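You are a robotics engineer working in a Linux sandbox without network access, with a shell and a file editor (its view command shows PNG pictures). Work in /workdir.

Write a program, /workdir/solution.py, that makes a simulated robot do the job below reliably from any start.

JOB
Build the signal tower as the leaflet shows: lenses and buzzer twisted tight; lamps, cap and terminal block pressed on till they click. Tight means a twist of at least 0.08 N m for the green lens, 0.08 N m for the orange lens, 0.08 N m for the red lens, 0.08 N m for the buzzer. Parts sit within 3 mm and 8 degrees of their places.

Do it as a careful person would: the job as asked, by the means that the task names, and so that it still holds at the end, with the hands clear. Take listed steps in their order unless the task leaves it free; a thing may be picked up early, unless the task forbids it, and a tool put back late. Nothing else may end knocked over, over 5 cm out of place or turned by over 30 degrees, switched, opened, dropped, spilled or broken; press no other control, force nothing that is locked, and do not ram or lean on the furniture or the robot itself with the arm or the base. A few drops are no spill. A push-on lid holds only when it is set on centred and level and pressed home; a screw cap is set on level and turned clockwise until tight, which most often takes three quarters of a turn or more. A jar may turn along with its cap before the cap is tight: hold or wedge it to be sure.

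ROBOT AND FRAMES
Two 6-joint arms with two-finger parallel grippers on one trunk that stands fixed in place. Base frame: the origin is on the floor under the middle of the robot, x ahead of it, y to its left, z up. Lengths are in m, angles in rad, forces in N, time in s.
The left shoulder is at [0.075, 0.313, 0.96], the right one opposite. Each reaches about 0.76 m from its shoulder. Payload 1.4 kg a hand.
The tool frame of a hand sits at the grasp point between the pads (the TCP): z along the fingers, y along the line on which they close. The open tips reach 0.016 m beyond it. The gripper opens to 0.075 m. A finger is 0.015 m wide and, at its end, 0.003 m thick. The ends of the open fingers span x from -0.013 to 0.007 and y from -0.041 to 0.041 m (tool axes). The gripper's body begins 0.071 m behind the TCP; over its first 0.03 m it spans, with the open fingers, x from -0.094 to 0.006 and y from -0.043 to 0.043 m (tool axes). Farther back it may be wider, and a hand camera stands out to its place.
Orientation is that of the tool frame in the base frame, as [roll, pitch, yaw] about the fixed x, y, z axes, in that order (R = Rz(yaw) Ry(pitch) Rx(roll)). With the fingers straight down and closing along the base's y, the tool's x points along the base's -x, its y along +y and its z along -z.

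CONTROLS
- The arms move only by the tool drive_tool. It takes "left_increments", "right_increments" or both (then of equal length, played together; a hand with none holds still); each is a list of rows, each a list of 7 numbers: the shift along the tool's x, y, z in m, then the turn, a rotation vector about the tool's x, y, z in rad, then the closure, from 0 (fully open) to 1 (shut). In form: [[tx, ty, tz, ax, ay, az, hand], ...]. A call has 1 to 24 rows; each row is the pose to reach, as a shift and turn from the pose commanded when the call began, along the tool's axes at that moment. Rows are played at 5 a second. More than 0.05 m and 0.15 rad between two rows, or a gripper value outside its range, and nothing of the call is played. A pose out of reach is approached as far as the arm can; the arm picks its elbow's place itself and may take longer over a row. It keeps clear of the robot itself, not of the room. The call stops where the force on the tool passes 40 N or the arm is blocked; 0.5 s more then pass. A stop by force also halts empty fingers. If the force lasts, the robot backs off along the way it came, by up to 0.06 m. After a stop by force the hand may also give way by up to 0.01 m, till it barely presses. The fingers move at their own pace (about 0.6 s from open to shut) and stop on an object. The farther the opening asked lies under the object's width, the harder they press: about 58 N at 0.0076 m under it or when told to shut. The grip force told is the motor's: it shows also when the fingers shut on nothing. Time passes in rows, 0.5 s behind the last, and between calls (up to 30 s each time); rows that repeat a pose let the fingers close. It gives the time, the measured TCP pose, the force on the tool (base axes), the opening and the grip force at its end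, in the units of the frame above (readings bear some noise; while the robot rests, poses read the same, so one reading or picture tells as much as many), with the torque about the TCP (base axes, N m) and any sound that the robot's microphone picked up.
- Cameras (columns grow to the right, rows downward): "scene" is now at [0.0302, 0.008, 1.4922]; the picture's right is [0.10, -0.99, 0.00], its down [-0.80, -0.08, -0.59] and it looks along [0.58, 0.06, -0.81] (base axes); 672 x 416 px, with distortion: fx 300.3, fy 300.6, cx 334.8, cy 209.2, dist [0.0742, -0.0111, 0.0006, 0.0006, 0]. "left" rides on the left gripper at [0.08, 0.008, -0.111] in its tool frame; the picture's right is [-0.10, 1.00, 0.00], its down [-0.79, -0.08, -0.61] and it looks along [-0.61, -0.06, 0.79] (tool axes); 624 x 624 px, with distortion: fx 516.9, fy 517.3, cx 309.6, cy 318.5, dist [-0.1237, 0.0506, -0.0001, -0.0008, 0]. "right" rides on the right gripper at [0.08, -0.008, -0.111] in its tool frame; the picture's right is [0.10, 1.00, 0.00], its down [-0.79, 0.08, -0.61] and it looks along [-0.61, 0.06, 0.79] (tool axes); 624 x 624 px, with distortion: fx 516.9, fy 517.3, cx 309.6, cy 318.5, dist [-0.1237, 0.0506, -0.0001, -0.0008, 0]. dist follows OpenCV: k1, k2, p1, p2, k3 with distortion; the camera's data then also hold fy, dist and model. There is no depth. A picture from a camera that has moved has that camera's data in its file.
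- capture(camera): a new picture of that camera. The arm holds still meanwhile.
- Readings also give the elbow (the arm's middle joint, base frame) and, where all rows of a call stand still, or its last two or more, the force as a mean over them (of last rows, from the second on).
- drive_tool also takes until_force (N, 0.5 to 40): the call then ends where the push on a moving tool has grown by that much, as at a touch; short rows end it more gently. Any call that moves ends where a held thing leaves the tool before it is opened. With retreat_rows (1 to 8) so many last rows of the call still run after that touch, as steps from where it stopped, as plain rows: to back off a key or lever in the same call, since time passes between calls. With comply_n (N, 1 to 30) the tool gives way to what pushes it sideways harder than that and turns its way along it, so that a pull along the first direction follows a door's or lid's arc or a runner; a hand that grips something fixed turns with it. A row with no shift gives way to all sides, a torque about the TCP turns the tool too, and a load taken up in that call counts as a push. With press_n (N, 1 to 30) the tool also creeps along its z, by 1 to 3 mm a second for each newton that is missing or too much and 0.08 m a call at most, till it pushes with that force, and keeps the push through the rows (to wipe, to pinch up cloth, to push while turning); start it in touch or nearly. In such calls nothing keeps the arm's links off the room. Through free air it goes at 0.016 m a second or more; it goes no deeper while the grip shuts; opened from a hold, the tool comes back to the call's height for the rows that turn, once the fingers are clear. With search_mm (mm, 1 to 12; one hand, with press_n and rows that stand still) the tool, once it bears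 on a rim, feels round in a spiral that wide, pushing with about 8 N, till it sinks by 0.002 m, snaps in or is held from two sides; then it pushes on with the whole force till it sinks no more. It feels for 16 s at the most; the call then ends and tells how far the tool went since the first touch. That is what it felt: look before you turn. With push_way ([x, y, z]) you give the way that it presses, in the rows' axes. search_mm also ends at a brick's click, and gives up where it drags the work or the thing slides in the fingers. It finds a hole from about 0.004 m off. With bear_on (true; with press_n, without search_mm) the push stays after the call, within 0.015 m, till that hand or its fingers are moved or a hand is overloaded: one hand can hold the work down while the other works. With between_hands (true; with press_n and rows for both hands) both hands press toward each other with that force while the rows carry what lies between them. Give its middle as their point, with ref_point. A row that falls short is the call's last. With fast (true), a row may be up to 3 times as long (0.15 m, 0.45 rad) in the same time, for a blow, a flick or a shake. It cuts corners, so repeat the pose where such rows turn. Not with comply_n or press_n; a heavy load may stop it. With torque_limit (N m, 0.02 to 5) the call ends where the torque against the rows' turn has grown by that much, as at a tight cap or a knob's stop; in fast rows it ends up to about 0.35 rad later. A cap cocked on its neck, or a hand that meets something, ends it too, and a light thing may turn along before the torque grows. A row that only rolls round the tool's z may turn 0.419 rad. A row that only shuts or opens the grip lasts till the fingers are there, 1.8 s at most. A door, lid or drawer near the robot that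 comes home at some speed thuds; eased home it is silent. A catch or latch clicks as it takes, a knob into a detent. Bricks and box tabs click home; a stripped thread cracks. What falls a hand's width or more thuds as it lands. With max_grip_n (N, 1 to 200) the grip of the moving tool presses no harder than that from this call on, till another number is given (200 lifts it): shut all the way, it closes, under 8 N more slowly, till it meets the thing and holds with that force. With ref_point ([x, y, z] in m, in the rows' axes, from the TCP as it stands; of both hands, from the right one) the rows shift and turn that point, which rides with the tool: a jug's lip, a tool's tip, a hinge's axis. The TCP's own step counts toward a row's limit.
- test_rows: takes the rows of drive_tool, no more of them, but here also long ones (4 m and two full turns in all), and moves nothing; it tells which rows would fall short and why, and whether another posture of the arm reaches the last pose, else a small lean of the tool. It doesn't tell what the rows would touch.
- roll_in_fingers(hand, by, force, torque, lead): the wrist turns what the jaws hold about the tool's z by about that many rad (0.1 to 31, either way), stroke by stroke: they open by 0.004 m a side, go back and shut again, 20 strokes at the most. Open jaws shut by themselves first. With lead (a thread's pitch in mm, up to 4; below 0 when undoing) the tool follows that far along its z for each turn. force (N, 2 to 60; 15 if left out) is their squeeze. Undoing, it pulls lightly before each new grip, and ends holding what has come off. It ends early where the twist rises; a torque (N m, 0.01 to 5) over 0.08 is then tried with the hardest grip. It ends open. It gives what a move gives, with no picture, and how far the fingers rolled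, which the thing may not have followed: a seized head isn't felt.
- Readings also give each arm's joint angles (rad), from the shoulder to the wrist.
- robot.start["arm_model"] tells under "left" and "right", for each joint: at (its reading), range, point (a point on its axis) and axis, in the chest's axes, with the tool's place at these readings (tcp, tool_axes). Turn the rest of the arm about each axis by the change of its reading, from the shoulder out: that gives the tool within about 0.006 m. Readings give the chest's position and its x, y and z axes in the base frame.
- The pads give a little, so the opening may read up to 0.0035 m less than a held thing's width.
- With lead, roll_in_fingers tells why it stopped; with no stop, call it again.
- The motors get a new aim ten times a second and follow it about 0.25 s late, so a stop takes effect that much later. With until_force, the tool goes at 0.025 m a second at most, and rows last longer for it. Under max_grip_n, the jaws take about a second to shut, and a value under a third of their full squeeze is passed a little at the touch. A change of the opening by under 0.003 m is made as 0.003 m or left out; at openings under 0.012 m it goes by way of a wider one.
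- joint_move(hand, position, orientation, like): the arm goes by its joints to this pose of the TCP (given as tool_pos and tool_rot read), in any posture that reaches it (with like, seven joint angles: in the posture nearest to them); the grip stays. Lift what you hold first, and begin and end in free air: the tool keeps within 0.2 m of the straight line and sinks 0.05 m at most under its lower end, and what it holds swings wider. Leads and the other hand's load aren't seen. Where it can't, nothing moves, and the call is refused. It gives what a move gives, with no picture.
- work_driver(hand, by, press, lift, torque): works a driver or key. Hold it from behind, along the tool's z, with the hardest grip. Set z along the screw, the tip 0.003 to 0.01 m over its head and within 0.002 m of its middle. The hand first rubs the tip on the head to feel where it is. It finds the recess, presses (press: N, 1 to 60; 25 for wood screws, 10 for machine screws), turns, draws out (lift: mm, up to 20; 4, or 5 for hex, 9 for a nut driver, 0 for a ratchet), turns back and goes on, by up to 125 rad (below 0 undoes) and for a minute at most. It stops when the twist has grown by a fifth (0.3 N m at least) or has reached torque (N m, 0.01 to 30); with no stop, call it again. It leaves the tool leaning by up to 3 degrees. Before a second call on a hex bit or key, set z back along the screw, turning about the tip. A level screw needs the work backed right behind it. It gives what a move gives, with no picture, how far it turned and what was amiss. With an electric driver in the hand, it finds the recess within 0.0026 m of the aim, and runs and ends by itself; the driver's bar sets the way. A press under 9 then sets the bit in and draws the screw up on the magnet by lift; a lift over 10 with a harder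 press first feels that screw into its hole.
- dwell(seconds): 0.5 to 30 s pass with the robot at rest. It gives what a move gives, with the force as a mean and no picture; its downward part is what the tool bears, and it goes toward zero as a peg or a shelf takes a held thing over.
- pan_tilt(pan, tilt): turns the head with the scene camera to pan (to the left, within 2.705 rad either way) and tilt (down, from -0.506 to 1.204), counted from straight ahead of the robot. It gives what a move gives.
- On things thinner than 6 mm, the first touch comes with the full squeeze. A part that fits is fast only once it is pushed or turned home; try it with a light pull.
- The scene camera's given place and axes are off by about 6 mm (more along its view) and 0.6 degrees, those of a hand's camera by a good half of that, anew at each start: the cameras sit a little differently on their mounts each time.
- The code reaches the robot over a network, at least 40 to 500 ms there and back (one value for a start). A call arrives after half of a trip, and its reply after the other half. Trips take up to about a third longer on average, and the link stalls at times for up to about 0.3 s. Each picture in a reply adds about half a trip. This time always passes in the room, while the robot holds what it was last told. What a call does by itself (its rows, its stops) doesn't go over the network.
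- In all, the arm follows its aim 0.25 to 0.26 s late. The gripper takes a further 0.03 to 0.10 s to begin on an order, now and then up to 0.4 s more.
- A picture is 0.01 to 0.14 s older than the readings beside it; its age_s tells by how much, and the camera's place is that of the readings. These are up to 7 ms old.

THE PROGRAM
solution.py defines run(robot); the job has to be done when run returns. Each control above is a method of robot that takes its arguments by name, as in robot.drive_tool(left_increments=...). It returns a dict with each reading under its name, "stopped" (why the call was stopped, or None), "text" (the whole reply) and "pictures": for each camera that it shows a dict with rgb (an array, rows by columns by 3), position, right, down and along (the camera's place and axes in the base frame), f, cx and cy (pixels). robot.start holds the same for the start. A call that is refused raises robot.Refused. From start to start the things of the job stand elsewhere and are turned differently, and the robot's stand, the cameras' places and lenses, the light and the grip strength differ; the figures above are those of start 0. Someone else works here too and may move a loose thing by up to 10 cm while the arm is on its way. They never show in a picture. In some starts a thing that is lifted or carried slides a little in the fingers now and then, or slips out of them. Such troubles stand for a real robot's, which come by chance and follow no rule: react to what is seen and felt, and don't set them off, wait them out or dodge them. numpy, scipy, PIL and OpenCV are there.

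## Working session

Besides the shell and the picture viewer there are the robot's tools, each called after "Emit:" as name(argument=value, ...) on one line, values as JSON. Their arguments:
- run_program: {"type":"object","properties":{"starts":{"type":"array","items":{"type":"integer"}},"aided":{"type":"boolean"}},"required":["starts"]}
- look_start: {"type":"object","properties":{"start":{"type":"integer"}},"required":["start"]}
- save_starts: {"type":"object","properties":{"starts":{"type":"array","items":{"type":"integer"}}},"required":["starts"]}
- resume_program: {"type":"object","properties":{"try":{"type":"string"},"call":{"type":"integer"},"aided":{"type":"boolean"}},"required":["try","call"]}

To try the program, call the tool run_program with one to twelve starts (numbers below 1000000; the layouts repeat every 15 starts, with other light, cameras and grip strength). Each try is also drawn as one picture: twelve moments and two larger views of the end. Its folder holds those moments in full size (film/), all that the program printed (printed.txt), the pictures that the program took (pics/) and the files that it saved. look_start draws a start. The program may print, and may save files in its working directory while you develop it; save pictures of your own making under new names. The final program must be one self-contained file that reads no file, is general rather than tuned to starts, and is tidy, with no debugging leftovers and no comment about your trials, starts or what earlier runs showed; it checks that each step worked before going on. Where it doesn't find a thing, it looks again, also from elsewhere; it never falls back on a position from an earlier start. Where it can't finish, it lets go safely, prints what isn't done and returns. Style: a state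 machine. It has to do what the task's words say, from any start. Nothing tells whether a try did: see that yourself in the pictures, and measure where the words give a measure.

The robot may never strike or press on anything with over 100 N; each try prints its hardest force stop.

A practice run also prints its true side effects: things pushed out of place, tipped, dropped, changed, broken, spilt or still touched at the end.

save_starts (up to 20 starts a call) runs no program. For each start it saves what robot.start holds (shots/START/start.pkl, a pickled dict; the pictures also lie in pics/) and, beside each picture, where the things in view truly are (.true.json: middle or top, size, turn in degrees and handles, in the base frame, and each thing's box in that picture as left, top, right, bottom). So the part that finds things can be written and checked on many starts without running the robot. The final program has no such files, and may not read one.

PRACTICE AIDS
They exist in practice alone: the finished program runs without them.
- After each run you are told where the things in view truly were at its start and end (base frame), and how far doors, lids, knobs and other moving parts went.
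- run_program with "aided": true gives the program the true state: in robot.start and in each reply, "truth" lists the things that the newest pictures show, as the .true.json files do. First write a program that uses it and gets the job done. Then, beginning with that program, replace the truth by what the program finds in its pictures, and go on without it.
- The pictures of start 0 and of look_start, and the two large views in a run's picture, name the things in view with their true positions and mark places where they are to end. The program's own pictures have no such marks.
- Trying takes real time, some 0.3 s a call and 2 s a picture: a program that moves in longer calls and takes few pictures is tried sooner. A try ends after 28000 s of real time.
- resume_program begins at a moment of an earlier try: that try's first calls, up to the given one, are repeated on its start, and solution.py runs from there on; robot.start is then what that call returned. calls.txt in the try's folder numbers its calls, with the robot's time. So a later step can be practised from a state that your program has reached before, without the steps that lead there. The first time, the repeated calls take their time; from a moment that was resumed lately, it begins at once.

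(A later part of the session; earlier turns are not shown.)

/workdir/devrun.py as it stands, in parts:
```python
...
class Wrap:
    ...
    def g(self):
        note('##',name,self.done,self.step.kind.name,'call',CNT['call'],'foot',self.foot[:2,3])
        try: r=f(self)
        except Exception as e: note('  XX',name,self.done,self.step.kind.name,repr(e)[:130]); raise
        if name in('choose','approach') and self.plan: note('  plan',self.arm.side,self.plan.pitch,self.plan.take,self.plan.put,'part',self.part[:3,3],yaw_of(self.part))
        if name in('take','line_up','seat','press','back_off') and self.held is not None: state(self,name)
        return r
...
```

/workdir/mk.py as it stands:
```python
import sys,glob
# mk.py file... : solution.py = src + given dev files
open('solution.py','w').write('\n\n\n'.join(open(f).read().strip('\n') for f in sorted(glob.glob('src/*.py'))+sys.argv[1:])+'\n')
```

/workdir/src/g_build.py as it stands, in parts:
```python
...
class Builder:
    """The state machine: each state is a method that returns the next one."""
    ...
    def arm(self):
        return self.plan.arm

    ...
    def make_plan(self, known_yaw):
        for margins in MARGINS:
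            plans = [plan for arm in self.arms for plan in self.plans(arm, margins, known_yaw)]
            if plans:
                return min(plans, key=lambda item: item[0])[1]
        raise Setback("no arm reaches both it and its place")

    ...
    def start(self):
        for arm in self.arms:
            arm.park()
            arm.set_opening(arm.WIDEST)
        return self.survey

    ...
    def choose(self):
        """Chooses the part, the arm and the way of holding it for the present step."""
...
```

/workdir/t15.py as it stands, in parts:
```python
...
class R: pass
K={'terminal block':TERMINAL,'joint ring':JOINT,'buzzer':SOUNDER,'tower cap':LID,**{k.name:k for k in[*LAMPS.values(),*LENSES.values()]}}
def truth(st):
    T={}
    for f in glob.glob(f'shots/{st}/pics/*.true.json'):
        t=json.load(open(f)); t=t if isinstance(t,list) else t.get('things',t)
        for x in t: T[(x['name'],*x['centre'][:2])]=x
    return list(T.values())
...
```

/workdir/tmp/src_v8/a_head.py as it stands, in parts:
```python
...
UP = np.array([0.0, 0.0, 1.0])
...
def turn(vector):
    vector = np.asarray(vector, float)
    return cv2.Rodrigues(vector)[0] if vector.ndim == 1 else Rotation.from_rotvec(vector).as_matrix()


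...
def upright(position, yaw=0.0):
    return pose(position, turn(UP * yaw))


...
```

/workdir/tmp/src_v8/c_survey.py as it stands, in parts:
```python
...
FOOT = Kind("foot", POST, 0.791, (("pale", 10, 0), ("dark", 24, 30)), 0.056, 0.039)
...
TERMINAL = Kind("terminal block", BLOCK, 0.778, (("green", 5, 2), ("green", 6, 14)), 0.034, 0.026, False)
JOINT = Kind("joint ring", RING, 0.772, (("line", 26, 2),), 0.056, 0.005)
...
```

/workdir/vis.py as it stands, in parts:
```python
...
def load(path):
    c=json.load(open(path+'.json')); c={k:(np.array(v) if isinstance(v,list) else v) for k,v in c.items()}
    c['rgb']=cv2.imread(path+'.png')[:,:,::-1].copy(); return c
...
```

View /workdir/tmp/a.png

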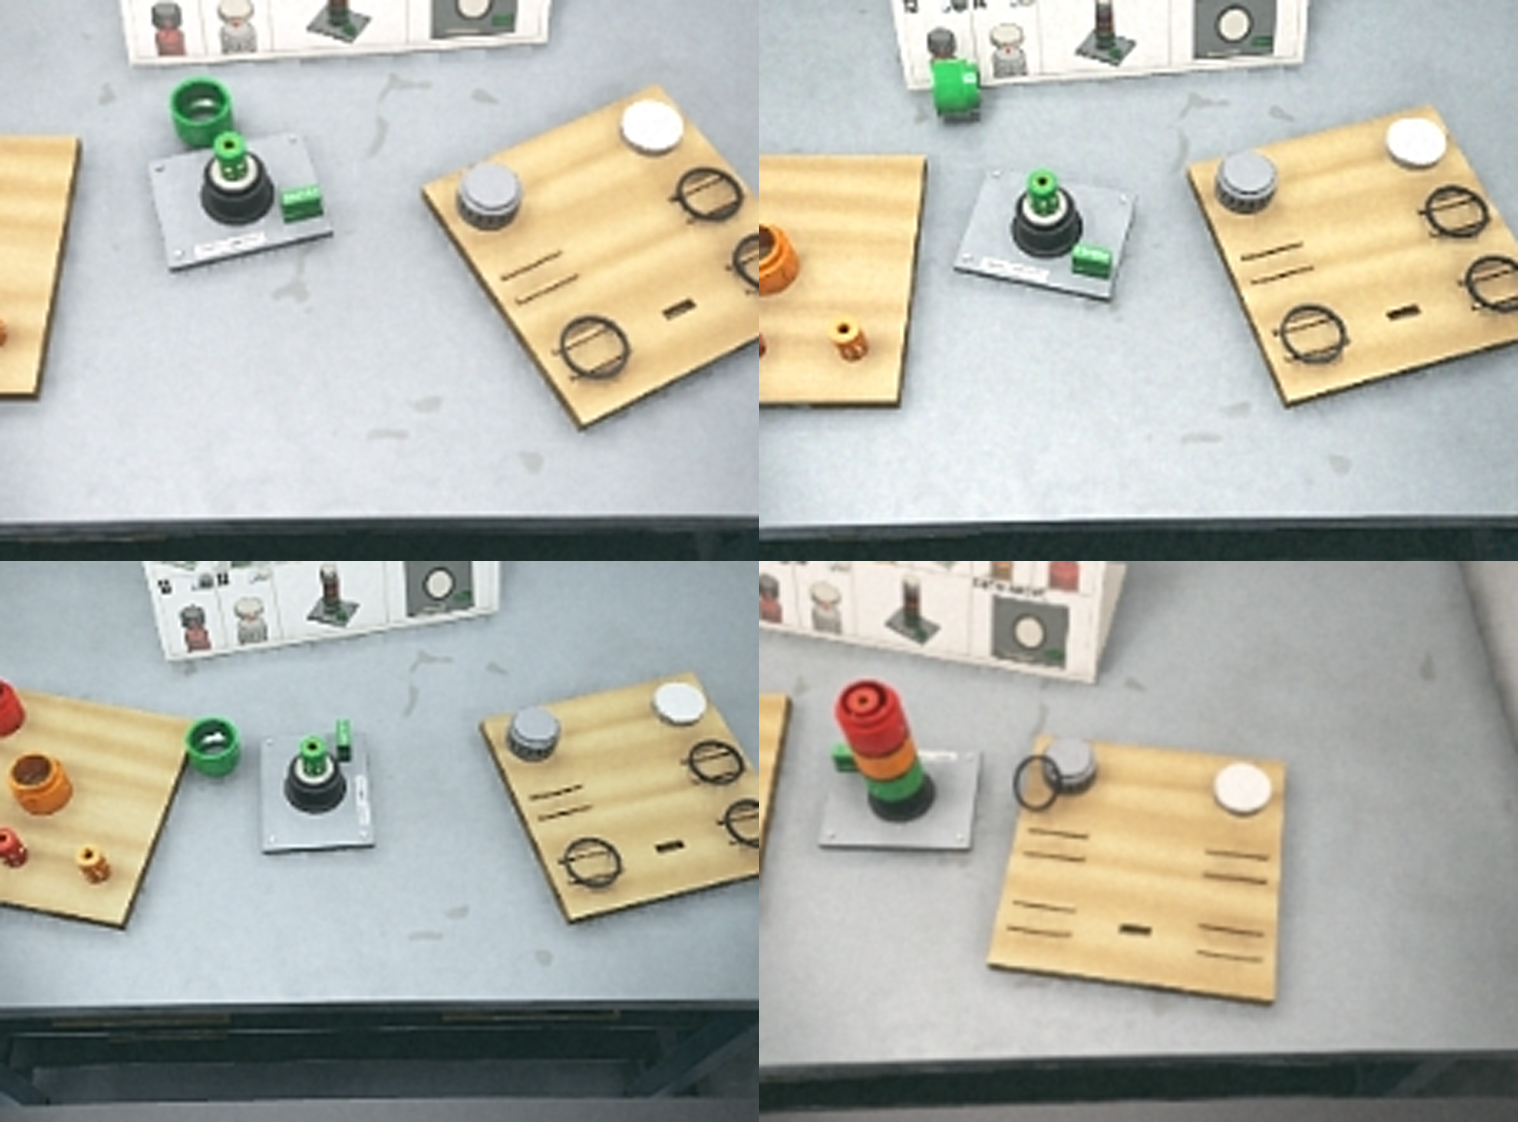

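```bash
cd /workdir; python3 mk.py devrun.py; python3 -c "import solution"; cp -r src tmp/src_v9
```

```text
(no output)
```

Emit:
run_program(starts=[153,154,155,156,157,158,159,160,161,162,163,164])

```text
start 153: the program ran to its end; ended at 1095 s after 557 calls; force stops 0; side effects: none; picture: runs/042_start153/film.png
truly, at the start (base frame, m): tower foot middle [0.555, 0.013, 0.765], turned -5.0 degrees; joint ring middle [0.363, -0.243, 0.769], turned -66.0 degrees; joint ring middle [0.433, -0.404, 0.769], turned -66.0 degrees; joint ring middle [0.436, -0.211, 0.769], turned -66.0 degrees; joint ring middle [0.506, -0.373, 0.769], turned -66.0 degrees; green lamp middle [0.463, 0.366, 0.774], turned -85.0 degrees; green lens middle [0.641, 0.204, 0.781], turned -85.0 degrees; orange lamp middle [0.477, 0.19, 0.774], turned -85.0 degrees; orange lens middle [0.549, 0.285, 0.781], turned -85.0 degrees; red lamp middle [0.47, 0.278, 0.774], turned -85.0 degrees; red lens middle [0.627, 0.379, 0.781], turned -85.0 degrees; buzzer middle [0.514, -0.177, 0.776], turned -66.0 degrees; tower cap middle [0.584, -0.338, 0.767], turned -66.0 degrees; terminal block middle [0.398, -0.324, 0.765], turned -66.0 degrees; tower fittings board middle [0.471, -0.292, 0.753], turned -66.0 degrees; tower parts board middle [0.549, 0.285, 0.75], turned -85.0 degrees
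truly, at the end (base frame, m): tower foot middle [0.554, 0.015, 0.765], turned -10.0 degrees; joint ring middle [0.553, 0.014, 0.82], turned -61.0 degrees; joint ring middle [0.553, 0.014, 0.894], turned -2.0 degrees; joint ring middle [0.553, 0.015, 0.857], turned -6.0 degrees; green lens middle [0.554, 0.015, 0.807], turned 70.0 degrees; orange lens middle [0.554, 0.015, 0.844], turned 62.0 degrees; red lamp middle [0.554, 0.014, 0.879], turned -116.0 degrees; red lens middle [0.554, 0.015, 0.881], turned 48.0 degrees; buzzer middle [0.554, 0.015, 0.913], turned 131.0 degrees; tower cap middle [0.554, 0.015, 0.93], turned -30.0 degrees; terminal block middle [0.599, -0.028, 0.768], turned -9.0 degrees; tower fittings board middle [0.471, -0.292, 0.753], turned -66.0 degrees; tower parts board middle [0.549, 0.285, 0.75], turned -85.0 degrees
The tower is built.

start 154: the program ran to its end; ended at 1176 s after 576 calls; force stops 0; side effects: none; picture: runs/042_start154/film.png
truly, at the start (base frame, m): tower foot middle [0.422, 0.141, 0.765], turned 67.0 degrees; joint ring middle [0.407, -0.098, 0.769], turned -107.0 degrees; joint ring middle [0.356, -0.266, 0.769], turned -107.0 degrees; joint ring middle [0.483, -0.121, 0.769], turned -107.0 degrees; joint ring middle [0.433, -0.289, 0.769], turned -107.0 degrees; green lamp middle [0.397, 0.518, 0.774], turned -97.0 degrees; green lens middle [0.54, 0.324, 0.781], turned -97.0 degrees; orange lamp middle [0.376, 0.343, 0.774], turned -97.0 degrees; orange lens middle [0.466, 0.421, 0.781], turned -97.0 degrees; red lamp middle [0.387, 0.431, 0.774], turned -97.0 degrees; red lens middle [0.561, 0.498, 0.781], turned -97.0 degrees; buzzer middle [0.565, -0.145, 0.776], turned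 -107.0 degrees; tower cap middle [0.514, -0.314, 0.767], turned -107.0 degrees; terminal block middle [0.382, -0.182, 0.765], turned -107.0 degrees; tower parts board middle [0.466, 0.421, 0.75], turned -97.0 degrees; tower fittings board middle [0.458, -0.205, 0.753], turned -107.0 degrees
truly, at the end (base frame, m): tower foot middle [0.421, 0.142, 0.765], turned 65.0 degrees; joint ring middle [0.421, 0.141, 0.782], turned -97.0 degrees; joint ring middle [0.421, 0.142, 0.857], turned -40.0 degrees; joint ring middle [0.421, 0.141, 0.82], turned -41.0 degrees; joint ring middle [0.421, 0.141, 0.894], turned -40.0 degrees; green lens middle [0.421, 0.142, 0.807], turned 53.0 degrees; orange lens middle [0.421, 0.142, 0.844], turned 42.0 degrees; red lamp middle [0.421, 0.142, 0.879], turned -143.0 degrees; red lens middle [0.421, 0.142, 0.881], turned 37.0 degrees; buzzer middle [0.421, 0.142, 0.913], turned 105.0 degrees; tower cap middle [0.421, 0.142, 0.93], turned -51.0 degrees; terminal block middle [0.474, 0.174, 0.768], turned -114.0 degrees; tower parts board middle [0.466, 0.421, 0.75], turned -97.0 degrees; tower fittings board middle [0.458, -0.205, 0.753], turned -107.0 degrees
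green lens: it isn't home
buzzer: the right arm stopped: stopped in row 13 (right hand): the held thing left the tool; the commanded pose is now the measured one
The tower is built.

start 155: the program ran to its end; ended at 1024 s after 510 calls; force stops 0; side effects: none; picture: runs/042_start155/film.png
truly, at the start (base frame, m): tower foot middle [0.502, 0.197, 0.765], turned 89.0 degrees; joint ring middle [0.355, 0.052, 0.769], turned -99.0 degrees; joint ring middle [0.327, -0.122, 0.769], turned -99.0 degrees; joint ring middle [0.434, 0.039, 0.769], turned -99.0 degrees; joint ring middle [0.406, -0.134, 0.769], turned -99.0 degrees; green lamp middle [0.418, 0.546, 0.774], turned -89.0 degrees; green lens middle [0.585, 0.371, 0.781], turned -89.0 degrees; orange lamp middle [0.42, 0.37, 0.774], turned -89.0 degrees; orange lens middle [0.499, 0.458, 0.781], turned -89.0 degrees; red lamp middle [0.419, 0.458, 0.774], turned -89.0 degrees; red lens middle [0.583, 0.547, 0.781], turned -89.0 degrees; buzzer middle [0.518, 0.026, 0.776], turned -99.0 degrees; tower cap middle [0.49, -0.148, 0.767], turned -99.0 degrees; terminal block middle [0.341, -0.035, 0.765], turned -99.0 degrees; tower parts board middle [0.499, 0.458, 0.75], turned -89.0 degrees; tower fittings board middle [0.42, -0.048, 0.753], turned -99.0 degrees
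truly, at the end (base frame, m): tower foot middle [0.502, 0.197, 0.765], turned 88.0 degrees; joint ring middle [0.502, 0.197, 0.82], turned -48.0 degrees; joint ring middle [0.502, 0.197, 0.894], turned -20.0 degrees; joint ring middle [0.502, 0.197, 0.782], turned -103.0 degrees; joint ring middle [0.502, 0.197, 0.857], turned -47.0 degrees; green lens middle [0.502, 0.197, 0.807], turned 69.0 degrees; orange lens middle [0.502, 0.197, 0.844], turned 58.0 degrees; red lens middle [0.502, 0.197, 0.881], turned 52.0 degrees; buzzer middle [0.502, 0.197, 0.913], turned 99.0 degrees; tower cap middle [0.502, 0.197, 0.93], turned -66.0 degrees; terminal block middle [0.537, 0.248, 0.768], turned -92.0 degrees; tower parts board middle [0.499, 0.458, 0.75], turned -89.0 degrees; tower fittings board middle [0.42, -0.048, 0.753], turned -99.0 degrees
The tower is built.

start 156: the program ran to its end; ended at 1141 s after 568 calls; force stops 0; side effects: none; picture: runs/042_start156/film.png
truly, at the start (base frame, m): tower foot middle [0.521, 0.022, 0.765], turned 3.0 degrees; joint ring middle [0.415, -0.26, 0.769], turned -76.0 degrees; joint ring middle [0.459, -0.431, 0.769], turned -76.0 degrees; joint ring middle [0.493, -0.24, 0.769], turned -76.0 degrees; joint ring middle [0.537, -0.411, 0.769], turned -76.0 degrees; green lamp middle [0.453, 0.415, 0.774], turned -102.0 degrees; green lens middle [0.576, 0.207, 0.781], turned -102.0 degrees; orange lamp middle [0.415, 0.243, 0.774], turned -102.0 degrees; orange lens middle [0.512, 0.311, 0.781], turned -102.0 degrees; red lamp middle [0.434, 0.329, 0.774], turned -102.0 degrees; red lens middle [0.614, 0.379, 0.781], turned -102.0 degrees; buzzer middle [0.575, -0.219, 0.776], turned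 -76.0 degrees; tower cap middle [0.619, -0.39, 0.767], turned -76.0 degrees; terminal block middle [0.437, -0.345, 0.765], turned -76.0 degrees; tower parts board middle [0.512, 0.311, 0.75], turned -102.0 degrees; tower fittings board middle [0.515, -0.325, 0.753], turned -76.0 degrees
truly, at the end (base frame, m): tower foot middle [0.52, 0.023, 0.765], turned 1.0 degrees; joint ring middle [0.52, 0.023, 0.82], turned -56.0 degrees; joint ring middle [0.52, 0.023, 0.894], turned 2.0 degrees; joint ring middle [0.52, 0.023, 0.857], turned -54.0 degrees; green lens middle [0.52, 0.023, 0.807], turned 54.0 degrees; orange lens middle [0.52, 0.023, 0.844], turned 43.0 degrees; red lamp middle [0.52, 0.023, 0.879], turned -140.0 degrees; red lens middle [0.52, 0.023, 0.881], turned 36.0 degrees; buzzer middle [0.52, 0.023, 0.913], turned 131.0 degrees; tower cap middle [0.52, 0.023, 0.93], turned -27.0 degrees; terminal block middle [0.573, -0.01, 0.768], turned 3.0 degrees; tower fittings board middle [0.515, -0.325, 0.753], turned -76.0 degrees; tower parts board middle [0.512, 0.311, 0.75], turned -102.0 degrees
The tower is built.

start 157: the program ran to its end; ended at 1063 s after 535 calls; force stops 0; side effects: none; picture: runs/042_start157/film.png
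truly, at the start (base frame, m): tower foot middle [0.522, 0.024, 0.765], turned -128.0 degrees; joint ring middle [0.451, -0.171, 0.769], turned -94.0 degrees; joint ring middle [0.439, -0.347, 0.769], turned -94.0 degrees; joint ring middle [0.531, -0.177, 0.769], turned -94.0 degrees; joint ring middle [0.518, -0.352, 0.769], turned -94.0 degrees; green lamp middle [0.426, 0.4, 0.774], turned -71.0 degrees; green lens middle [0.639, 0.287, 0.781], turned -71.0 degrees; orange lens middle [0.53, 0.343, 0.781], turned -71.0 degrees; red lamp middle [0.455, 0.317, 0.774], turned -71.0 degrees; red lens middle [0.582, 0.453, 0.781], turned -71.0 degrees; buzzer middle [0.616, -0.183, 0.776], turned -94.0 degrees; tower cap middle [0.604, -0.358, 0.767], turned -94.0 degrees; terminal block middle [0.445, -0.259, 0.765], turned -94.0 degrees; tower parts board middle [0.53, 0.343, 0.75], turned -71.0 degrees; tower fittings board middle [0.525, -0.265, 0.753], turned -94.0 degrees
truly, at the end (base frame, m): tower foot middle [0.521, 0.024, 0.765], turned -130.0 degrees; joint ring middle [0.521, 0.024, 0.82], turned -56.0 degrees; joint ring middle [0.521, 0.024, 0.894], turned -55.0 degrees; joint ring middle [0.521, 0.024, 0.857], turned -55.0 degrees; green lens middle [0.521, 0.024, 0.807], turned 76.0 degrees; orange lens middle [0.521, 0.024, 0.844], turned 69.0 degrees; red lamp middle [0.521, 0.024, 0.879], turned -107.0 degrees; red lens middle [0.521, 0.024, 0.881], turned 59.0 degrees; buzzer middle [0.521, 0.024, 0.913], turned 108.0 degrees; tower cap middle [0.521, 0.024, 0.93], turned -53.0 degrees; terminal block middle [0.461, 0.006, 0.768], turned -130.0 degrees; tower fittings board middle [0.525, -0.265, 0.753], turned -94.0 degrees; tower parts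 board middle [0.53, 0.343, 0.75], turned -71.0 degrees
The tower is built.

start 158: the program ran to its end; ended at 1154 s after 539 calls; force stops 0; side effects: none; picture: runs/042_start158/film.png
truly, at the start (base frame, m): tower foot middle [0.471, 0.026, 0.765], turned -178.0 degrees; joint ring middle [0.313, -0.171, 0.769], turned -87.0 degrees; joint ring middle [0.323, -0.347, 0.769], turned -87.0 degrees; joint ring middle [0.393, -0.166, 0.769], turned -87.0 degrees; joint ring middle [0.403, -0.342, 0.769], turned -87.0 degrees; green lamp middle [0.326, 0.44, 0.774], turned -72.0 degrees; green lens middle [0.537, 0.324, 0.781], turned -72.0 degrees; orange lamp middle [0.38, 0.273, 0.774], turned -72.0 degrees; orange lens middle [0.429, 0.381, 0.781], turned -72.0 degrees; red lamp middle [0.353, 0.356, 0.774], turned -72.0 degrees; red lens middle [0.482, 0.491, 0.781], turned -72.0 degrees; buzzer middle [0.477, -0.161, 0.776], turned -87.0 degrees; tower cap middle [0.488, -0.337, 0.767], turned -87.0 degrees; terminal block middle [0.318, -0.259, 0.765], turned -87.0 degrees; tower fittings board middle [0.398, -0.254, 0.753], turned -87.0 degrees; tower parts board middle [0.429, 0.381, 0.75], turned -72.0 degrees
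truly, at the end (base frame, m): tower foot middle [0.47, 0.026, 0.765], turned -180.0 degrees; joint ring middle [0.47, 0.026, 0.82], turned -108.0 degrees; joint ring middle [0.47, 0.026, 0.894], turned -52.0 degrees; joint ring middle [0.47, 0.026, 0.782], turned -53.0 degrees; joint ring middle [0.47, 0.026, 0.857], turned -52.0 degrees; green lens middle [0.47, 0.026, 0.807], turned 70.0 degrees; orange lens middle [0.47, 0.026, 0.844], turned 62.0 degrees; red lamp middle [0.47, 0.027, 0.88], turned -117.0 degrees; red lens middle [0.47, 0.026, 0.881], turned 50.0 degrees; buzzer middle [0.47, 0.026, 0.913], turned 113.0 degrees; tower cap middle [0.47, 0.026, 0.93], turned -40.0 degrees; terminal block middle [0.418, 0.06, 0.768], turned 1.0 degrees; tower fittings board middle [0.398, -0.254, 0.753], turned -87.0 degrees; tower parts board middle [0.429, 0.381, 0.75], turned -72.0 degrees
The tower is built.

start 159: the program ran to its end; ended at 1180 s after 571 calls; force stops 0; side effects: none; picture: runs/042_start159/film.png
truly, at the start (base frame, m): tower foot middle [0.517, -0.036, 0.765], turned -157.0 degrees; joint ring middle [0.366, -0.216, 0.769], turned -104.0 degrees; joint ring middle [0.323, -0.387, 0.769], turned -104.0 degrees; joint ring middle [0.444, -0.236, 0.769], turned -104.0 degrees; joint ring middle [0.4, -0.406, 0.769], turned -104.0 degrees; green lamp middle [0.378, 0.309, 0.774], turned -82.0 degrees; green lens middle [0.566, 0.158, 0.781], turned -82.0 degrees; orange lamp middle [0.402, 0.135, 0.774], turned -82.0 degrees; orange lens middle [0.469, 0.233, 0.781], turned -82.0 degrees; red lamp middle [0.39, 0.222, 0.774], turned -82.0 degrees; red lens middle [0.541, 0.332, 0.781], turned -82.0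 degrees; buzzer middle [0.526, -0.257, 0.776], turned -104.0 degrees; tower cap middle [0.483, -0.427, 0.767], turned -104.0 degrees; terminal block middle [0.345, -0.301, 0.765], turned -104.0 degrees; tower fittings board middle [0.422, -0.321, 0.753], turned -104.0 degrees; tower parts board middle [0.469, 0.233, 0.75], turned -82.0 degrees
truly, at the end (base frame, m): tower foot middle [0.517, -0.036, 0.765], turned -157.0 degrees; joint ring middle [0.517, -0.036, 0.82], turned -115.0 degrees; joint ring middle [0.516, -0.036, 0.894], turned -59.0 degrees; joint ring middle [0.517, -0.036, 0.782], turned -60.0 degrees; joint ring middle [0.517, -0.036, 0.857], turned -59.0 degrees; green lens middle [0.517, -0.036, 0.807], turned 77.0 degrees; orange lens middle [0.517, -0.036, 0.844], turned 71.0 degrees; red lamp middle [0.516, -0.035, 0.879], turned -104.0 degrees; red lens middle [0.517, -0.036, 0.881], turned 58.0 degrees; buzzer middle [0.517, -0.036, 0.913], turned 101.0 degrees; tower cap middle [0.517, -0.036, 0.93], turned -57.0 degrees; terminal block middle [0.456, -0.024, 0.768], turned 22.0 degrees; tower fittings board middle [0.422, -0.321, 0.753], turned -104.0 degrees; tower parts board middle [0.469, 0.233, 0.75], turned -82.0 degrees; bench scale middle [0.15, 0.8, 0.869], turned 180.0 degrees
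green lens: it isn't where it was
The tower is built.

start 160: the program ran to its end; ended at 1203 s after 530 calls; force stops 0; side effects: none; picture: runs/042_start160/film.png
truly, at the start (base frame, m): tower foot middle [0.438, 0.162, 0.765], turned -89.0 degrees; joint ring middle [0.32, 0.011, 0.769], turned -89.0 degrees; joint ring middle [0.323, -0.165, 0.769], turned -89.0 degrees; joint ring middle [0.4, 0.012, 0.769], turned -89.0 degrees; joint ring middle [0.403, -0.164, 0.769], turned -89.0 degrees; green lamp middle [0.321, 0.561, 0.774], turned -77.0 degrees; green lens middle [0.522, 0.427, 0.781], turned -77.0 degrees; orange lamp middle [0.361, 0.39, 0.774], turned -77.0 degrees; orange lens middle [0.419, 0.494, 0.781], turned -77.0 degrees; red lamp middle [0.341, 0.476, 0.774], turned -77.0 degrees; red lens middle [0.482, 0.599, 0.781], turned -77.0 degrees; buzzer middle [0.485, 0.013, 0.776], turned -89.0 degrees; tower cap middle [0.487, -0.163, 0.767], turned -89.0 degrees; terminal block middle [0.321, -0.077, 0.765], turned -89.0 degrees; tower parts board middle [0.419, 0.494, 0.75], turned -77.0 degrees; tower fittings board middle [0.401, -0.076, 0.753], turned -89.0 degrees
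truly, at the end (base frame, m): tower foot middle [0.438, 0.162, 0.765], turned -91.0 degrees; joint ring middle [0.438, 0.162, 0.82], turned -38.0 degrees; joint ring middle [0.437, 0.163, 0.894], turned -20.0 degrees; joint ring middle [0.437, 0.162, 0.782], turned -56.0 degrees; joint ring middle [0.437, 0.163, 0.857], turned -54.0 degrees; green lens middle [0.438, 0.162, 0.807], turned 65.0 degrees; orange lens middle [0.438, 0.162, 0.844], turned 54.0 degrees; red lens middle [0.438, 0.162, 0.881], turned 47.0 degrees; buzzer middle [0.438, 0.162, 0.913], turned 106.0 degrees; tower cap middle [0.438, 0.162, 0.93], turned -56.0 degrees; terminal block middle [0.403, 0.111, 0.768], turned -90.0 degrees; tower parts board middle [0.419, 0.494, 0.75], turned -77.0 degrees; tower fittings board middle [0.401, -0.076, 0.753], turned -89.0 degrees
The tower is built.

start 161: the program ran to its end; ended at 1202 s after 548 calls; force stops 0; side effects: none; picture: runs/042_start161/film.png
truly, at the start (base frame, m): tower foot middle [0.57, 0.077, 0.765], turned -40.0 degrees; joint ring middle [0.375, -0.14, 0.769], turned -85.0 degrees; joint ring middle [0.392, -0.315, 0.769], turned -85.0 degrees; joint ring middle [0.455, -0.132, 0.769], turned -85.0 degrees; joint ring middle [0.471, -0.308, 0.769], turned -85.0 degrees; green lamp middle [0.457, 0.472, 0.774], turned -86.0 degrees; green lens middle [0.634, 0.309, 0.781], turned -86.0 degrees; orange lamp middle [0.47, 0.297, 0.774], turned -86.0 degrees; orange lens middle [0.543, 0.391, 0.781], turned -86.0 degrees; red lamp middle [0.463, 0.385, 0.774], turned -86.0 degrees; red lens middle [0.621, 0.485, 0.781], turned -86.0 degrees; buzzer middle [0.539, -0.125, 0.776], turned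 -85.0 degrees; tower cap middle [0.556, -0.3, 0.767], turned -85.0 degrees; terminal block middle [0.383, -0.227, 0.765], turned -85.0 degrees; tower fittings board middle [0.463, -0.22, 0.753], turned -85.0 degrees; tower parts board middle [0.543, 0.391, 0.75], turned -86.0 degrees
truly, at the end (base frame, m): tower foot middle [0.503, 0.133, 0.765], turned -39.0 degrees; joint ring middle [0.502, 0.133, 0.82], turned -39.0 degrees; joint ring middle [0.503, 0.133, 0.894], turned -47.0 degrees; joint ring middle [0.503, 0.133, 0.782], turned -56.0 degrees; joint ring middle [0.503, 0.133, 0.857], turned -46.0 degrees; green lens middle [0.503, 0.133, 0.807], turned 72.0 degrees; orange lens middle [0.503, 0.133, 0.844], turned 62.0 degrees; red lamp middle [0.502, 0.133, 0.879], turned -119.0 degrees; red lens middle [0.503, 0.133, 0.881], turned 55.0 degrees; buzzer middle [0.503, 0.133, 0.913], turned 120.0 degrees; tower cap middle [0.503, 0.133, 0.93], turned -38.0 degrees; terminal block middle [0.522, 0.074, 0.768], turned -38.0 degrees; tower fittings board middle [0.463, -0.22, 0.753], turned -85.0 degrees; tower parts board middle [0.543, 0.391, 0.75], turned -86.0 degrees
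terminal block: the tower isn't where it was
The tower is built.

start 162: the program ran to its end; ended at 1284 s after 538 calls; force stops 0; side effects: none; picture: runs/042_start162/film.png
truly, at the start (base frame, m): tower foot middle [0.477, 0.096, 0.765], turned -41.0 degrees; joint ring middle [0.485, -0.115, 0.769], turned -109.0 degrees; joint ring middle [0.427, -0.281, 0.769], turned -109.0 degrees; joint ring middle [0.561, -0.141, 0.769], turned -109.0 degrees; joint ring middle [0.503, -0.307, 0.769], turned -109.0 degrees; green lamp middle [0.468, 0.518, 0.774], turned -95.0 degrees; green lens middle [0.618, 0.329, 0.781], turned -95.0 degrees; orange lamp middle [0.453, 0.342, 0.774], turned -95.0 degrees; orange lens middle [0.54, 0.423, 0.781], turned -95.0 degrees; red lamp middle [0.461, 0.43, 0.774], turned -95.0 degrees; red lens middle [0.632, 0.504, 0.781], turned -95.0 degrees; buzzer middle [0.641, -0.169, 0.776], turned -109.0 degrees; tower cap middle [0.584, -0.335, 0.767], turned -109.0 degrees; terminal block middle [0.456, -0.198, 0.765], turned -109.0 degrees; tower parts board middle [0.54, 0.423, 0.75], turned -95.0 degrees; tower fittings board middle [0.532, -0.224, 0.753], turned -109.0 degrees
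truly, at the end (base frame, m): tower foot middle [0.475, 0.096, 0.765], turned -43.0 degrees; joint ring middle [0.474, 0.097, 0.857], turned -48.0 degrees; joint ring middle [0.475, 0.096, 0.82], turned -104.0 degrees; joint ring middle [0.475, 0.096, 0.894], turned -47.0 degrees; green lens middle [0.475, 0.096, 0.807], turned 54.0 degrees; orange lens middle [0.475, 0.096, 0.844], turned 44.0 degrees; red lamp middle [0.475, 0.096, 0.879], turned -140.0 degrees; red lens middle [0.475, 0.096, 0.881], turned 38.0 degrees; buzzer middle [0.475, 0.096, 0.913], turned 102.0 degrees; tower cap middle [0.475, 0.096, 0.93], turned -61.0 degrees; terminal block middle [0.49, 0.036, 0.768], turned -43.0 degrees; tower fittings board middle [0.532, -0.224, 0.753], turned -109.0 degrees; tower parts board middle [0.54, 0.423, 0.75], turned -95.0 degrees
The tower is built.

start 163: the program ran to its end; ended at 1116 s after 552 calls; force stops 0; side effects: none; picture: runs/042_start163/film.png
truly, at the start (base frame, m): tower foot middle [0.57, 0.03, 0.765], turned 36.0 degrees; joint ring middle [0.464, -0.145, 0.769], turned -113.0 degrees; joint ring middle [0.394, -0.306, 0.769], turned -113.0 degrees; joint ring middle [0.538, -0.177, 0.769], turned -113.0 degrees; joint ring middle [0.468, -0.338, 0.769], turned -113.0 degrees; green lamp middle [0.421, 0.371, 0.774], turned -79.0 degrees; green lens middle [0.617, 0.231, 0.781], turned -79.0 degrees; orange lamp middle [0.455, 0.199, 0.774], turned -79.0 degrees; orange lens middle [0.517, 0.3, 0.781], turned -79.0 degrees; red lamp middle [0.438, 0.285, 0.774], turned -79.0 degrees; red lens middle [0.583, 0.403, 0.781], turned -79.0 degrees; buzzer middle [0.615, -0.21, 0.776], turned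 -113.0 degrees; tower cap middle [0.545, -0.372, 0.767], turned -113.0 degrees; terminal block middle [0.429, -0.225, 0.765], turned -113.0 degrees; tower fittings board middle [0.502, -0.257, 0.753], turned -113.0 degrees; tower parts board middle [0.517, 0.3, 0.75], turned -79.0 degrees
truly, at the end (base frame, m): tower foot middle [0.569, 0.032, 0.765], turned 33.0 degrees; joint ring middle [0.568, 0.032, 0.857], turned -60.0 degrees; joint ring middle [0.569, 0.032, 0.82], turned -117.0 degrees; green lens middle [0.569, 0.032, 0.807], turned 76.0 degrees; orange lens middle [0.569, 0.032, 0.844], turned 70.0 degrees; red lamp middle [0.569, 0.032, 0.879], turned -108.0 degrees; red lens middle [0.569, 0.032, 0.881], turned 59.0 degrees; buzzer middle [0.569, 0.032, 0.913], turned 89.0 degrees; tower cap middle [0.569, 0.032, 0.93], turned -72.0 degrees; terminal block middle [0.631, 0.031, 0.768], turned -147.0 degrees; tower fittings board middle [0.502, -0.257, 0.753], turned -113.0 degrees; tower parts board middle [0.517, 0.3, 0.75], turned -79.0 degrees
The tower is built.

start 164: the program ran to its end; ended at 1176 s after 583 calls; force stops 0; side effects: none; picture: runs/042_start164/film.png
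truly, at the start (base frame, m): tower foot middle [0.488, 0.16, 0.765], turned 161.0 degrees; joint ring middle [0.334, -0.022, 0.769], turned -89.0 degrees; joint ring middle [0.337, -0.197, 0.769], turned -89.0 degrees; joint ring middle [0.414, -0.02, 0.769], turned -89.0 degrees; joint ring middle [0.417, -0.196, 0.769], turned -89.0 degrees; green lamp middle [0.365, 0.51, 0.774], turned -84.0 degrees; green lens middle [0.548, 0.353, 0.781], turned -84.0 degrees; orange lamp middle [0.384, 0.335, 0.774], turned -84.0 degrees; orange lens middle [0.454, 0.431, 0.781], turned -84.0 degrees; red lamp middle [0.374, 0.422, 0.774], turned -84.0 degrees; red lens middle [0.529, 0.528, 0.781], turned -84.0 degrees; buzzer middle [0.499, -0.018, 0.776], turned -89.0 degrees; tower cap middle [0.502, -0.194, 0.767], turned -89.0 degrees; terminal block middle [0.335, -0.109, 0.765], turned -89.0 degrees; tower fittings board middle [0.415, -0.108, 0.753], turned -89.0 degrees; tower parts board middle [0.454, 0.431, 0.75], turned -84.0 degrees
truly, at the end (base frame, m): tower foot middle [0.495, 0.153, 0.765], turned 160.0 degrees; joint ring middle [0.495, 0.153, 0.82], turned -36.0 degrees; joint ring middle [0.495, 0.154, 0.894], turned -35.0 degrees; joint ring middle [0.495, 0.154, 0.782], turned -55.0 degrees; joint ring middle [0.495, 0.154, 0.857], turned -51.0 degrees; green lens middle [0.495, 0.153, 0.807], turned 71.0 degrees; orange lens middle [0.495, 0.153, 0.844], turned 60.0 degrees; red lens middle [0.495, 0.153, 0.881], turned 52.0 degrees; buzzer middle [0.495, 0.153, 0.913], turned 108.0 degrees; tower cap middle [0.495, 0.153, 0.93], turned -55.0 degrees; terminal block middle [0.458, 0.203, 0.768], turned -19.0 degrees; tower parts board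 middle [0.454, 0.431, 0.75], turned -84.0 degrees; tower fittings board middle [0.415, -0.108, 0.753], turned -89.0 degrees
terminal block: the tower isn't where it was
The tower is built.
```

```bash
cd /workdir; grep -l "make_plan" t*.py exp*.py; ls shots | head -30; ls -t t*.py | head -12; for f in $(grep -l "make_plan" t*.py | tail -2); do echo "== $f"; cat $f; done
```

```text
t15.py
t32.py
0
1
10
11
12
13
14
2
3
4
5
6
7
8
9
t63.py
t62.py
t61.py
t60.py
t59.py
t58.py
t57.py
t56.py
t55.py
t54.py
t53.py
t52.py
== t15.py
from dv import *
class R: pass
K={'terminal block':TERMINAL,'joint ring':JOINT,'buzzer':SOUNDER,'tower cap':LID,**{k.name:k for k in[*LAMPS.values(),*LENSES.values()]}}
def truth(st):
    T={}
    for f in glob.glob(f'shots/{st}/pics/*.true.json'):
        t=json.load(open(f)); t=t if isinstance(t,list) else t.get('things',t)
        for x in t: T[(x['name'],*x['centre'][:2])]=x
    return list(T.values())
def builder(st):
    r=R(); r.start=pickle.load(open(f'shots/{st}/start.pkl','rb')); b=Builder(r)
    for x in truth(st):
        p=upright([*x['centre'][:2],x['foot_top_z'][1]],np.radians(x['yaw']))
        if x['name']=='tower foot': b.foot=p
        elif x['name'] in K: b.waiting.setdefault(K[x['name']],[]).append(p)
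    b.stand=b.foot[:3,3].copy(); return b
if __name__=='__main__':
  for st in map(int,sys.argv[1:]):
    b=builder(st); out=[]
    for i,s in enumerate(b.steps):
        b.done=i
        if not b.waiting.get(s.kind): out.append('  ?  '); continue
        try:
            b.choose()
            if not s.kind.round: b.plan=b.make_plan(True)
            out.append('%s%.2f'%(b.arm.side[0].upper(),b.plan.pitch))
        except Setback as e: out.append(' XXX ')
        b.waiting[s.kind]=[p for p in b.waiting[s.kind] if p is not b.part]
    print('%2d'%st,*out)
== t32.py
from t15 import *
for st in map(int,sys.argv[1:]):
    res=[]
    for ang in np.arange(0,360,60):
        b=builder(st); f0=b.foot[:2,3].copy(); b.foot[:2,3]+=0.08*np.array([np.cos(np.radians(ang)),np.sin(np.radians(ang))]); bad=[]
        for i,s in enumerate(b.steps):
            b.done=i
            try:
                b.choose()
                if not s.kind.round: b.plan=b.make_plan(True)
            except Setback as e: bad.append(i)
            b.waiting[s.kind]=[p for p in b.waiting[s.kind] if p is not b.part]
        res.append('%d:%s'%(ang,','.join(map(str,bad)) or '-'))
    print(st,f0.round(2),*res,flush=True)
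```

```bash
cd /workdir; cat > t64.py <<'E'
from t15 import *
rows=[]
for st in range(15):
    T=truth(st); g=lambda n:[x for x in T if x['name']==n][0]
    f,a,b=g('tower foot'),g('tower fittings board'),g('tower parts board')
    others=sorted({x['name'] for x in T}-set(K)-{'tower foot','tower fittings board','tower parts board'})
    d=np.array(b['centre'][:2])-a['centre'][:2]
    print('%2d foot'%st,np.round(f['centre'][:2],3),'%4.0f'%f['yaw'],'fit',np.round(np.array(a['centre'][:2])-f['centre'][:2],3),'%4.0f'%a['yaw'],'parts',np.round(np.array(b['centre'][:2])-f['centre'][:2],3),'%4.0f'%b['yaw'],'line %.0f'%(np.degrees(np.arctan2(d[1],d[0]))-90),others)
E
python3 t64.py; python3 t15.py $(seq 0 14)
```

```text
 0 foot [0.53 0.09]  159 fit [ 0.01 -0.26]  -76 parts [0.04 0.32]  -84 line -2 []
 1 foot [0.53 0.09]  -75 fit [-0.05 -0.34]  -63 parts [-0.07  0.28]  -91 line 1 []
 2 foot [0.51 0.04] -104 fit [-0.02 -0.3 ]  -74 parts [-0.04  0.25]  -91 line 2 []
 3 foot [0.56 0.01]   -5 fit [-0.08 -0.3 ]  -66 parts [-0.01  0.27]  -85 line -8 []
 4 foot [0.42 0.14]   67 fit [ 0.04 -0.35] -107 parts [0.04 0.28]  -97 line -1 []
 5 foot [0.5 0.2]   89 fit [-0.08 -0.24]  -99 parts [-0.    0.26]  -89 line -9 []
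 6 foot [0.52 0.02]    3 fit [-0.01 -0.35]  -76 parts [-0.01  0.29] -102 line 0 []
 7 foot [0.52 0.02] -128 fit [ 0.   -0.29]  -94 parts [0.01 0.32]  -71 line -0 []
 8 foot [0.47 0.03] -178 fit [-0.07 -0.28]  -87 parts [-0.04  0.35]  -72 line -3 []
 9 foot [ 0.52 -0.04] -157 fit [-0.1  -0.28] -104 parts [-0.05  0.27]  -82 line -5 []
10 foot [0.44 0.16]  -89 fit [-0.04 -0.24]  -89 parts [-0.02  0.33]  -77 line -2 []
11 foot [0.57 0.08]  -40 fit [-0.11 -0.3 ]  -85 parts [-0.03  0.31]  -86 line -7 []
12 foot [0.48 0.1 ]  -41 fit [ 0.06 -0.32] -109 parts [0.06 0.33]  -95 line -1 []
13 foot [0.57 0.03]   36 fit [-0.07 -0.29] -113 parts [-0.05  0.27]  -79 line -2 []
14 foot [0.49 0.16]  161 fit [-0.07 -0.27]  -89 parts [-0.03  0.27]  -84 line -4 []
 0 L0.80 R0.65 L0.35 L0.60 L0.40 L0.35 L0.40 R0.70 L0.40 L0.65 R0.75 R0.75 R0.80
 1 R0.50 R0.65 L0.35 L0.35 R0.65 L0.35 L0.35 R0.70 L0.40 L0.45 R0.75 R0.75 R0.80
 2 R0.35 R0.45 L0.35 L0.35 R0.50 L0.35 L0.40 R0.55 L0.40 L0.45 R0.60 R0.60 R0.65
 3 R0.75 R0.55 L0.50 L0.55 R0.60 L0.55   ?   R0.60 L0.60 L0.65 R0.65 R0.70   ?  
 4 R0.75 L0.35 L0.35 L0.35 R0.50 L0.35 L0.35 R0.55 L0.35 L0.40 R0.60 R0.65 R0.65
 5 L0.35 L0.35 L0.35 L0.35 L0.35 L0.35 L0.35 L0.40 L0.35 L0.55 L0.35 L0.35 L0.70
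 6 R0.65 R0.45 L0.40 L0.40 R0.50 L0.45 L0.45 R0.55 L0.50 L0.50 R0.60 R0.60 R0.65
 7 R0.45 R0.45 L0.40 L0.55 R0.50 L0.45 L0.45 R0.55 L0.50 L0.50 R0.60 R0.60 R0.65
 8 R0.35 R0.35 L0.35 L0.35 R0.35 L0.35 L0.35 R0.40 L0.35 L0.35 R0.45 R0.45 R0.50
 9 R0.35 R0.35 L0.50 L0.55 R0.35 R0.45 L0.55 R0.40 L0.60 L0.65 R0.45 R0.50 R0.50
10 L0.35 L0.35 L0.35 L0.35 L0.35 L0.35 L0.35 L0.50 L0.35 L0.35 L0.35 L0.35 R0.75
11 R0.70 L0.55 L0.45 L0.50 L0.45 L0.50 L0.55 R0.80 L0.55 L0.60 R0.85 L0.75 R0.85
12 R0.45 R0.50 L0.35 L0.45 R0.55 L0.35 L0.35 R0.60 L0.35 L0.65 R0.65 R0.65 R0.70
13 R0.80 R0.65 L0.55 L0.55 R0.65 L0.55 L0.60 R0.70 L0.60 L0.65 R0.75 R0.75 R0.80
14 L0.35 L0.35 L0.35 L0.35 L0.35 L0.35 L0.35 L0.65 L0.35 L0.35 L0.50 L0.40 R0.85
```

```bash
cd /workdir; nproc; cat > t65.py <<'E'
from t15 import *
from multiprocessing import Pool
L=[]
for st in range(15):
    T=truth(st); g=lambda n:[x for x in T if x['name']==n][0]
    L.append([np.r_[g(n)['centre'][:2],g(n)['yaw']] for n in('tower foot','tower fittings board','tower parts board')])
L=np.array(L); mid=(L[:,1,:2]+L[:,2,:2])/2
T0=truth(0)
def local(x,b): return (turn(-UP*np.radians(b[2]))[:2,:2])@(np.array(x['centre'][:2])-b[:2])
LOC=[(x,1 if x['name'] in('joint ring','buzzer','tower cap','terminal block') else 2) for x in T0 if x['name'] in K]
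LOC=[(x,i,local(x,L[0,i])) for x,i in LOC]
START=pickle.load(open('shots/0/start.pkl','rb'))
def layout(seed):
    r=np.random.default_rng(seed); u=lambda a:r.uniform(a.min(0)-0.05*np.ptp(a,axis=0),a.max(0)+0.05*np.ptp(a,axis=0))
    m=mid[r.integers(15)]+r.uniform(-0.02,0.02,2)
    foot=np.r_[m+u(L[:,0,:2]-mid),r.uniform(-180,180)]; h=u((L[:,2,:2]-L[:,1,:2])/2)
    return foot,np.r_[m-h,r.uniform(-115,-63)],np.r_[m+h,r.uniform(-105,-70)]
def make(lay):
    r=R(); r.start=START; b=Builder(r); b.foot=upright([*lay[0][:2],FOOT.top],np.radians(lay[0][2])); b.stand=b.foot[:3,3].copy()
    for x,i,p in LOC:
        k=K[x['name']]; b.waiting.setdefault(k,[]).append(upright([*(lay[i][:2]+turn(UP*np.radians(lay[i][2]))[:2,:2]@p),k.top],np.radians(lay[i][2])))
    return b
def trial(b):
    out=[]
    for i,s in enumerate(b.steps):
        b.done=i
        try:
            b.choose()
            if s.kind in(JOINT,TERMINAL): b.plan=b.make_plan(True)
            out.append('%s%.2f'%(b.arm.side[0].upper(),b.plan.pitch))
        except Setback as e: out.append(' XXX ')
        b.waiting[s.kind]=[p for p in b.waiting[s.kind] if p is not b.part]
    return out
def one(seed):
    lay=layout(seed); return seed,lay,trial(make(lay))
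if __name__=='__main__':
    print('mid',mid.min(0),mid.max(0),'foot-mid',(L[:,0,:2]-mid).min(0),(L[:,0,:2]-mid).max(0)); print(np.c_[mid,L[:,0,:2]-mid].round(3).T)
    with Pool(4) as p: Rs=p.map(one,range(int(sys.argv[1])))
    bad=[r for r in Rs if ' XXX ' in r[2]]; print(len(bad),'of',len(Rs))
    for s,lay,out in bad: print(s,lay[0],lay[1],*out)
E
time python3 t65.py 120
```

```text
2
mid [ 0.41 -0.04] [0.55 0.21] foot-mid [-0.06 -0.05] [0.07 0.03]
[[ 0.55  0.47  0.47  0.51  0.46  0.46  0.51  0.53  0.41  0.45  0.41  0.5   0.54  0.51  0.43]
 [ 0.12  0.06  0.02 -0.    0.11  0.2  -0.01  0.04  0.06 -0.04  0.21  0.09  0.1   0.02  0.16]
 [-0.02  0.06  0.03  0.04 -0.04  0.04  0.01 -0.01  0.06  0.07  0.03  0.07 -0.06  0.06  0.05]
 [-0.03  0.03  0.02  0.02  0.03 -0.01  0.03 -0.01 -0.04  0.01 -0.05 -0.01 -0.    0.01 -0.  ]]
Still running in the background as job /tmp/bash_jobs.1000/04c8604ef886 (pid 14609).
```

```bash
cat /tmp/bash_jobs.1000/04c8604ef886/stdout | tail -30; ps aux | grep t65 | head
```

```text
2
mid [ 0.41 -0.04] [0.55 0.21] foot-mid [-0.06 -0.05] [0.07 0.03]
[[ 0.55  0.47  0.47  0.51  0.46  0.46  0.51  0.53  0.41  0.45  0.41  0.5   0.54  0.51  0.43]
 [ 0.12  0.06  0.02 -0.    0.11  0.2  -0.01  0.04  0.06 -0.04  0.21  0.09  0.1   0.02  0.16]
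 [-0.02  0.06  0.03  0.04 -0.04  0.04  0.01 -0.01  0.06  0.07  0.03  0.07 -0.06  0.06  0.05]
 [-0.03  0.03  0.02  0.02  0.03 -0.01  0.03 -0.01 -0.04  0.01 -0.05 -0.01 -0.    0.01 -0.  ]]
agent    14836  0.0  0.0   4320  2656 ?        S    04:11   0:00 grep t65
```

```bash
cat /tmp/bash_jobs.1000/04c8604ef886/stdout | tail -30; ps aux | grep t65 | head -6; cat > t66.py <<'E'
from t65 import *
t=time.time(); b=make(layout(3)); b.done=0
import cProfile,pstats
pr=cProfile.Profile(); pr.enable(); print(trial(b)); pr.disable(); pstats.Stats(pr).sort_stats('cumtime').print_stats(12)
E
timeout 300 python3 t66.py | cut -c1-150
```

```text
2
mid [ 0.41 -0.04] [0.55 0.21] foot-mid [-0.06 -0.05] [0.07 0.03]
[[ 0.55  0.47  0.47  0.51  0.46  0.46  0.51  0.53  0.41  0.45  0.41  0.5   0.54  0.51  0.43]
 [ 0.12  0.06  0.02 -0.    0.11  0.2  -0.01  0.04  0.06 -0.04  0.21  0.09  0.1   0.02  0.16]
 [-0.02  0.06  0.03  0.04 -0.04  0.04  0.01 -0.01  0.06  0.07  0.03  0.07 -0.06  0.06  0.05]
 [-0.03  0.03  0.02  0.02  0.03 -0.01  0.03 -0.01 -0.04  0.01 -0.05 -0.01 -0.    0.01 -0.  ]]
agent    14998  0.0  0.0   4320  2648 ?        S    04:18   0:00 grep t65
['R0.75', 'L0.45', 'L0.40', 'L0.40', 'L0.40', 'L0.40', 'L0.45', 'R0.70', 'L0.45', 'L0.60', 'R0.75', 'L0.70', 'R0.80']
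         7696338 function calls (7695007 primitive calls) in 108.195 seconds

   Ordered by: cumulative time
   List reduced from 150 to 12 due to restriction <12>

   ncalls  tottime  percall  cumtime  percall filename:lineno(function)
        1    0.000    0.000  108.228  108.228 /workdir/t65.py:23(trial)
       18    0.000    0.000  108.226    6.013 /workdir/src/g_build.py:163(make_plan)
       61    0.004    0.000  108.226    1.774 /workdir/src/g_build.py:143(plans)
      389    0.000    0.000  108.204    0.278 /workdir/src/f_steps.py:64(first)
 1712/389    0.003    0.000  108.203    0.278 {built-in method builtins.next}
     2602    0.026    0.000  103.121    0.040 {built-in method builtins.all}
     1279    0.140    0.000  100.030    0.078 /workdir/src/e_arm.py:144(reaches_over)
     2869    0.034    0.000   99.826    0.035 /workdir/src/e_arm.py:147(<genexpr>)
     1590    0.083    0.000   99.396    0.063 /workdir/src/e_arm.py:135(can_reach)
     1590    4.314    0.003   99.015    0.062 /workdir/src/d_chain.py:32(solve)
       13    0.000    0.000   80.616    6.201 /workdir/src/g_build.py:304(choose)
      389    0.185    0.000   73.254    0.188 /workdir/src/g_build.py:155(<genexpr>)
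```

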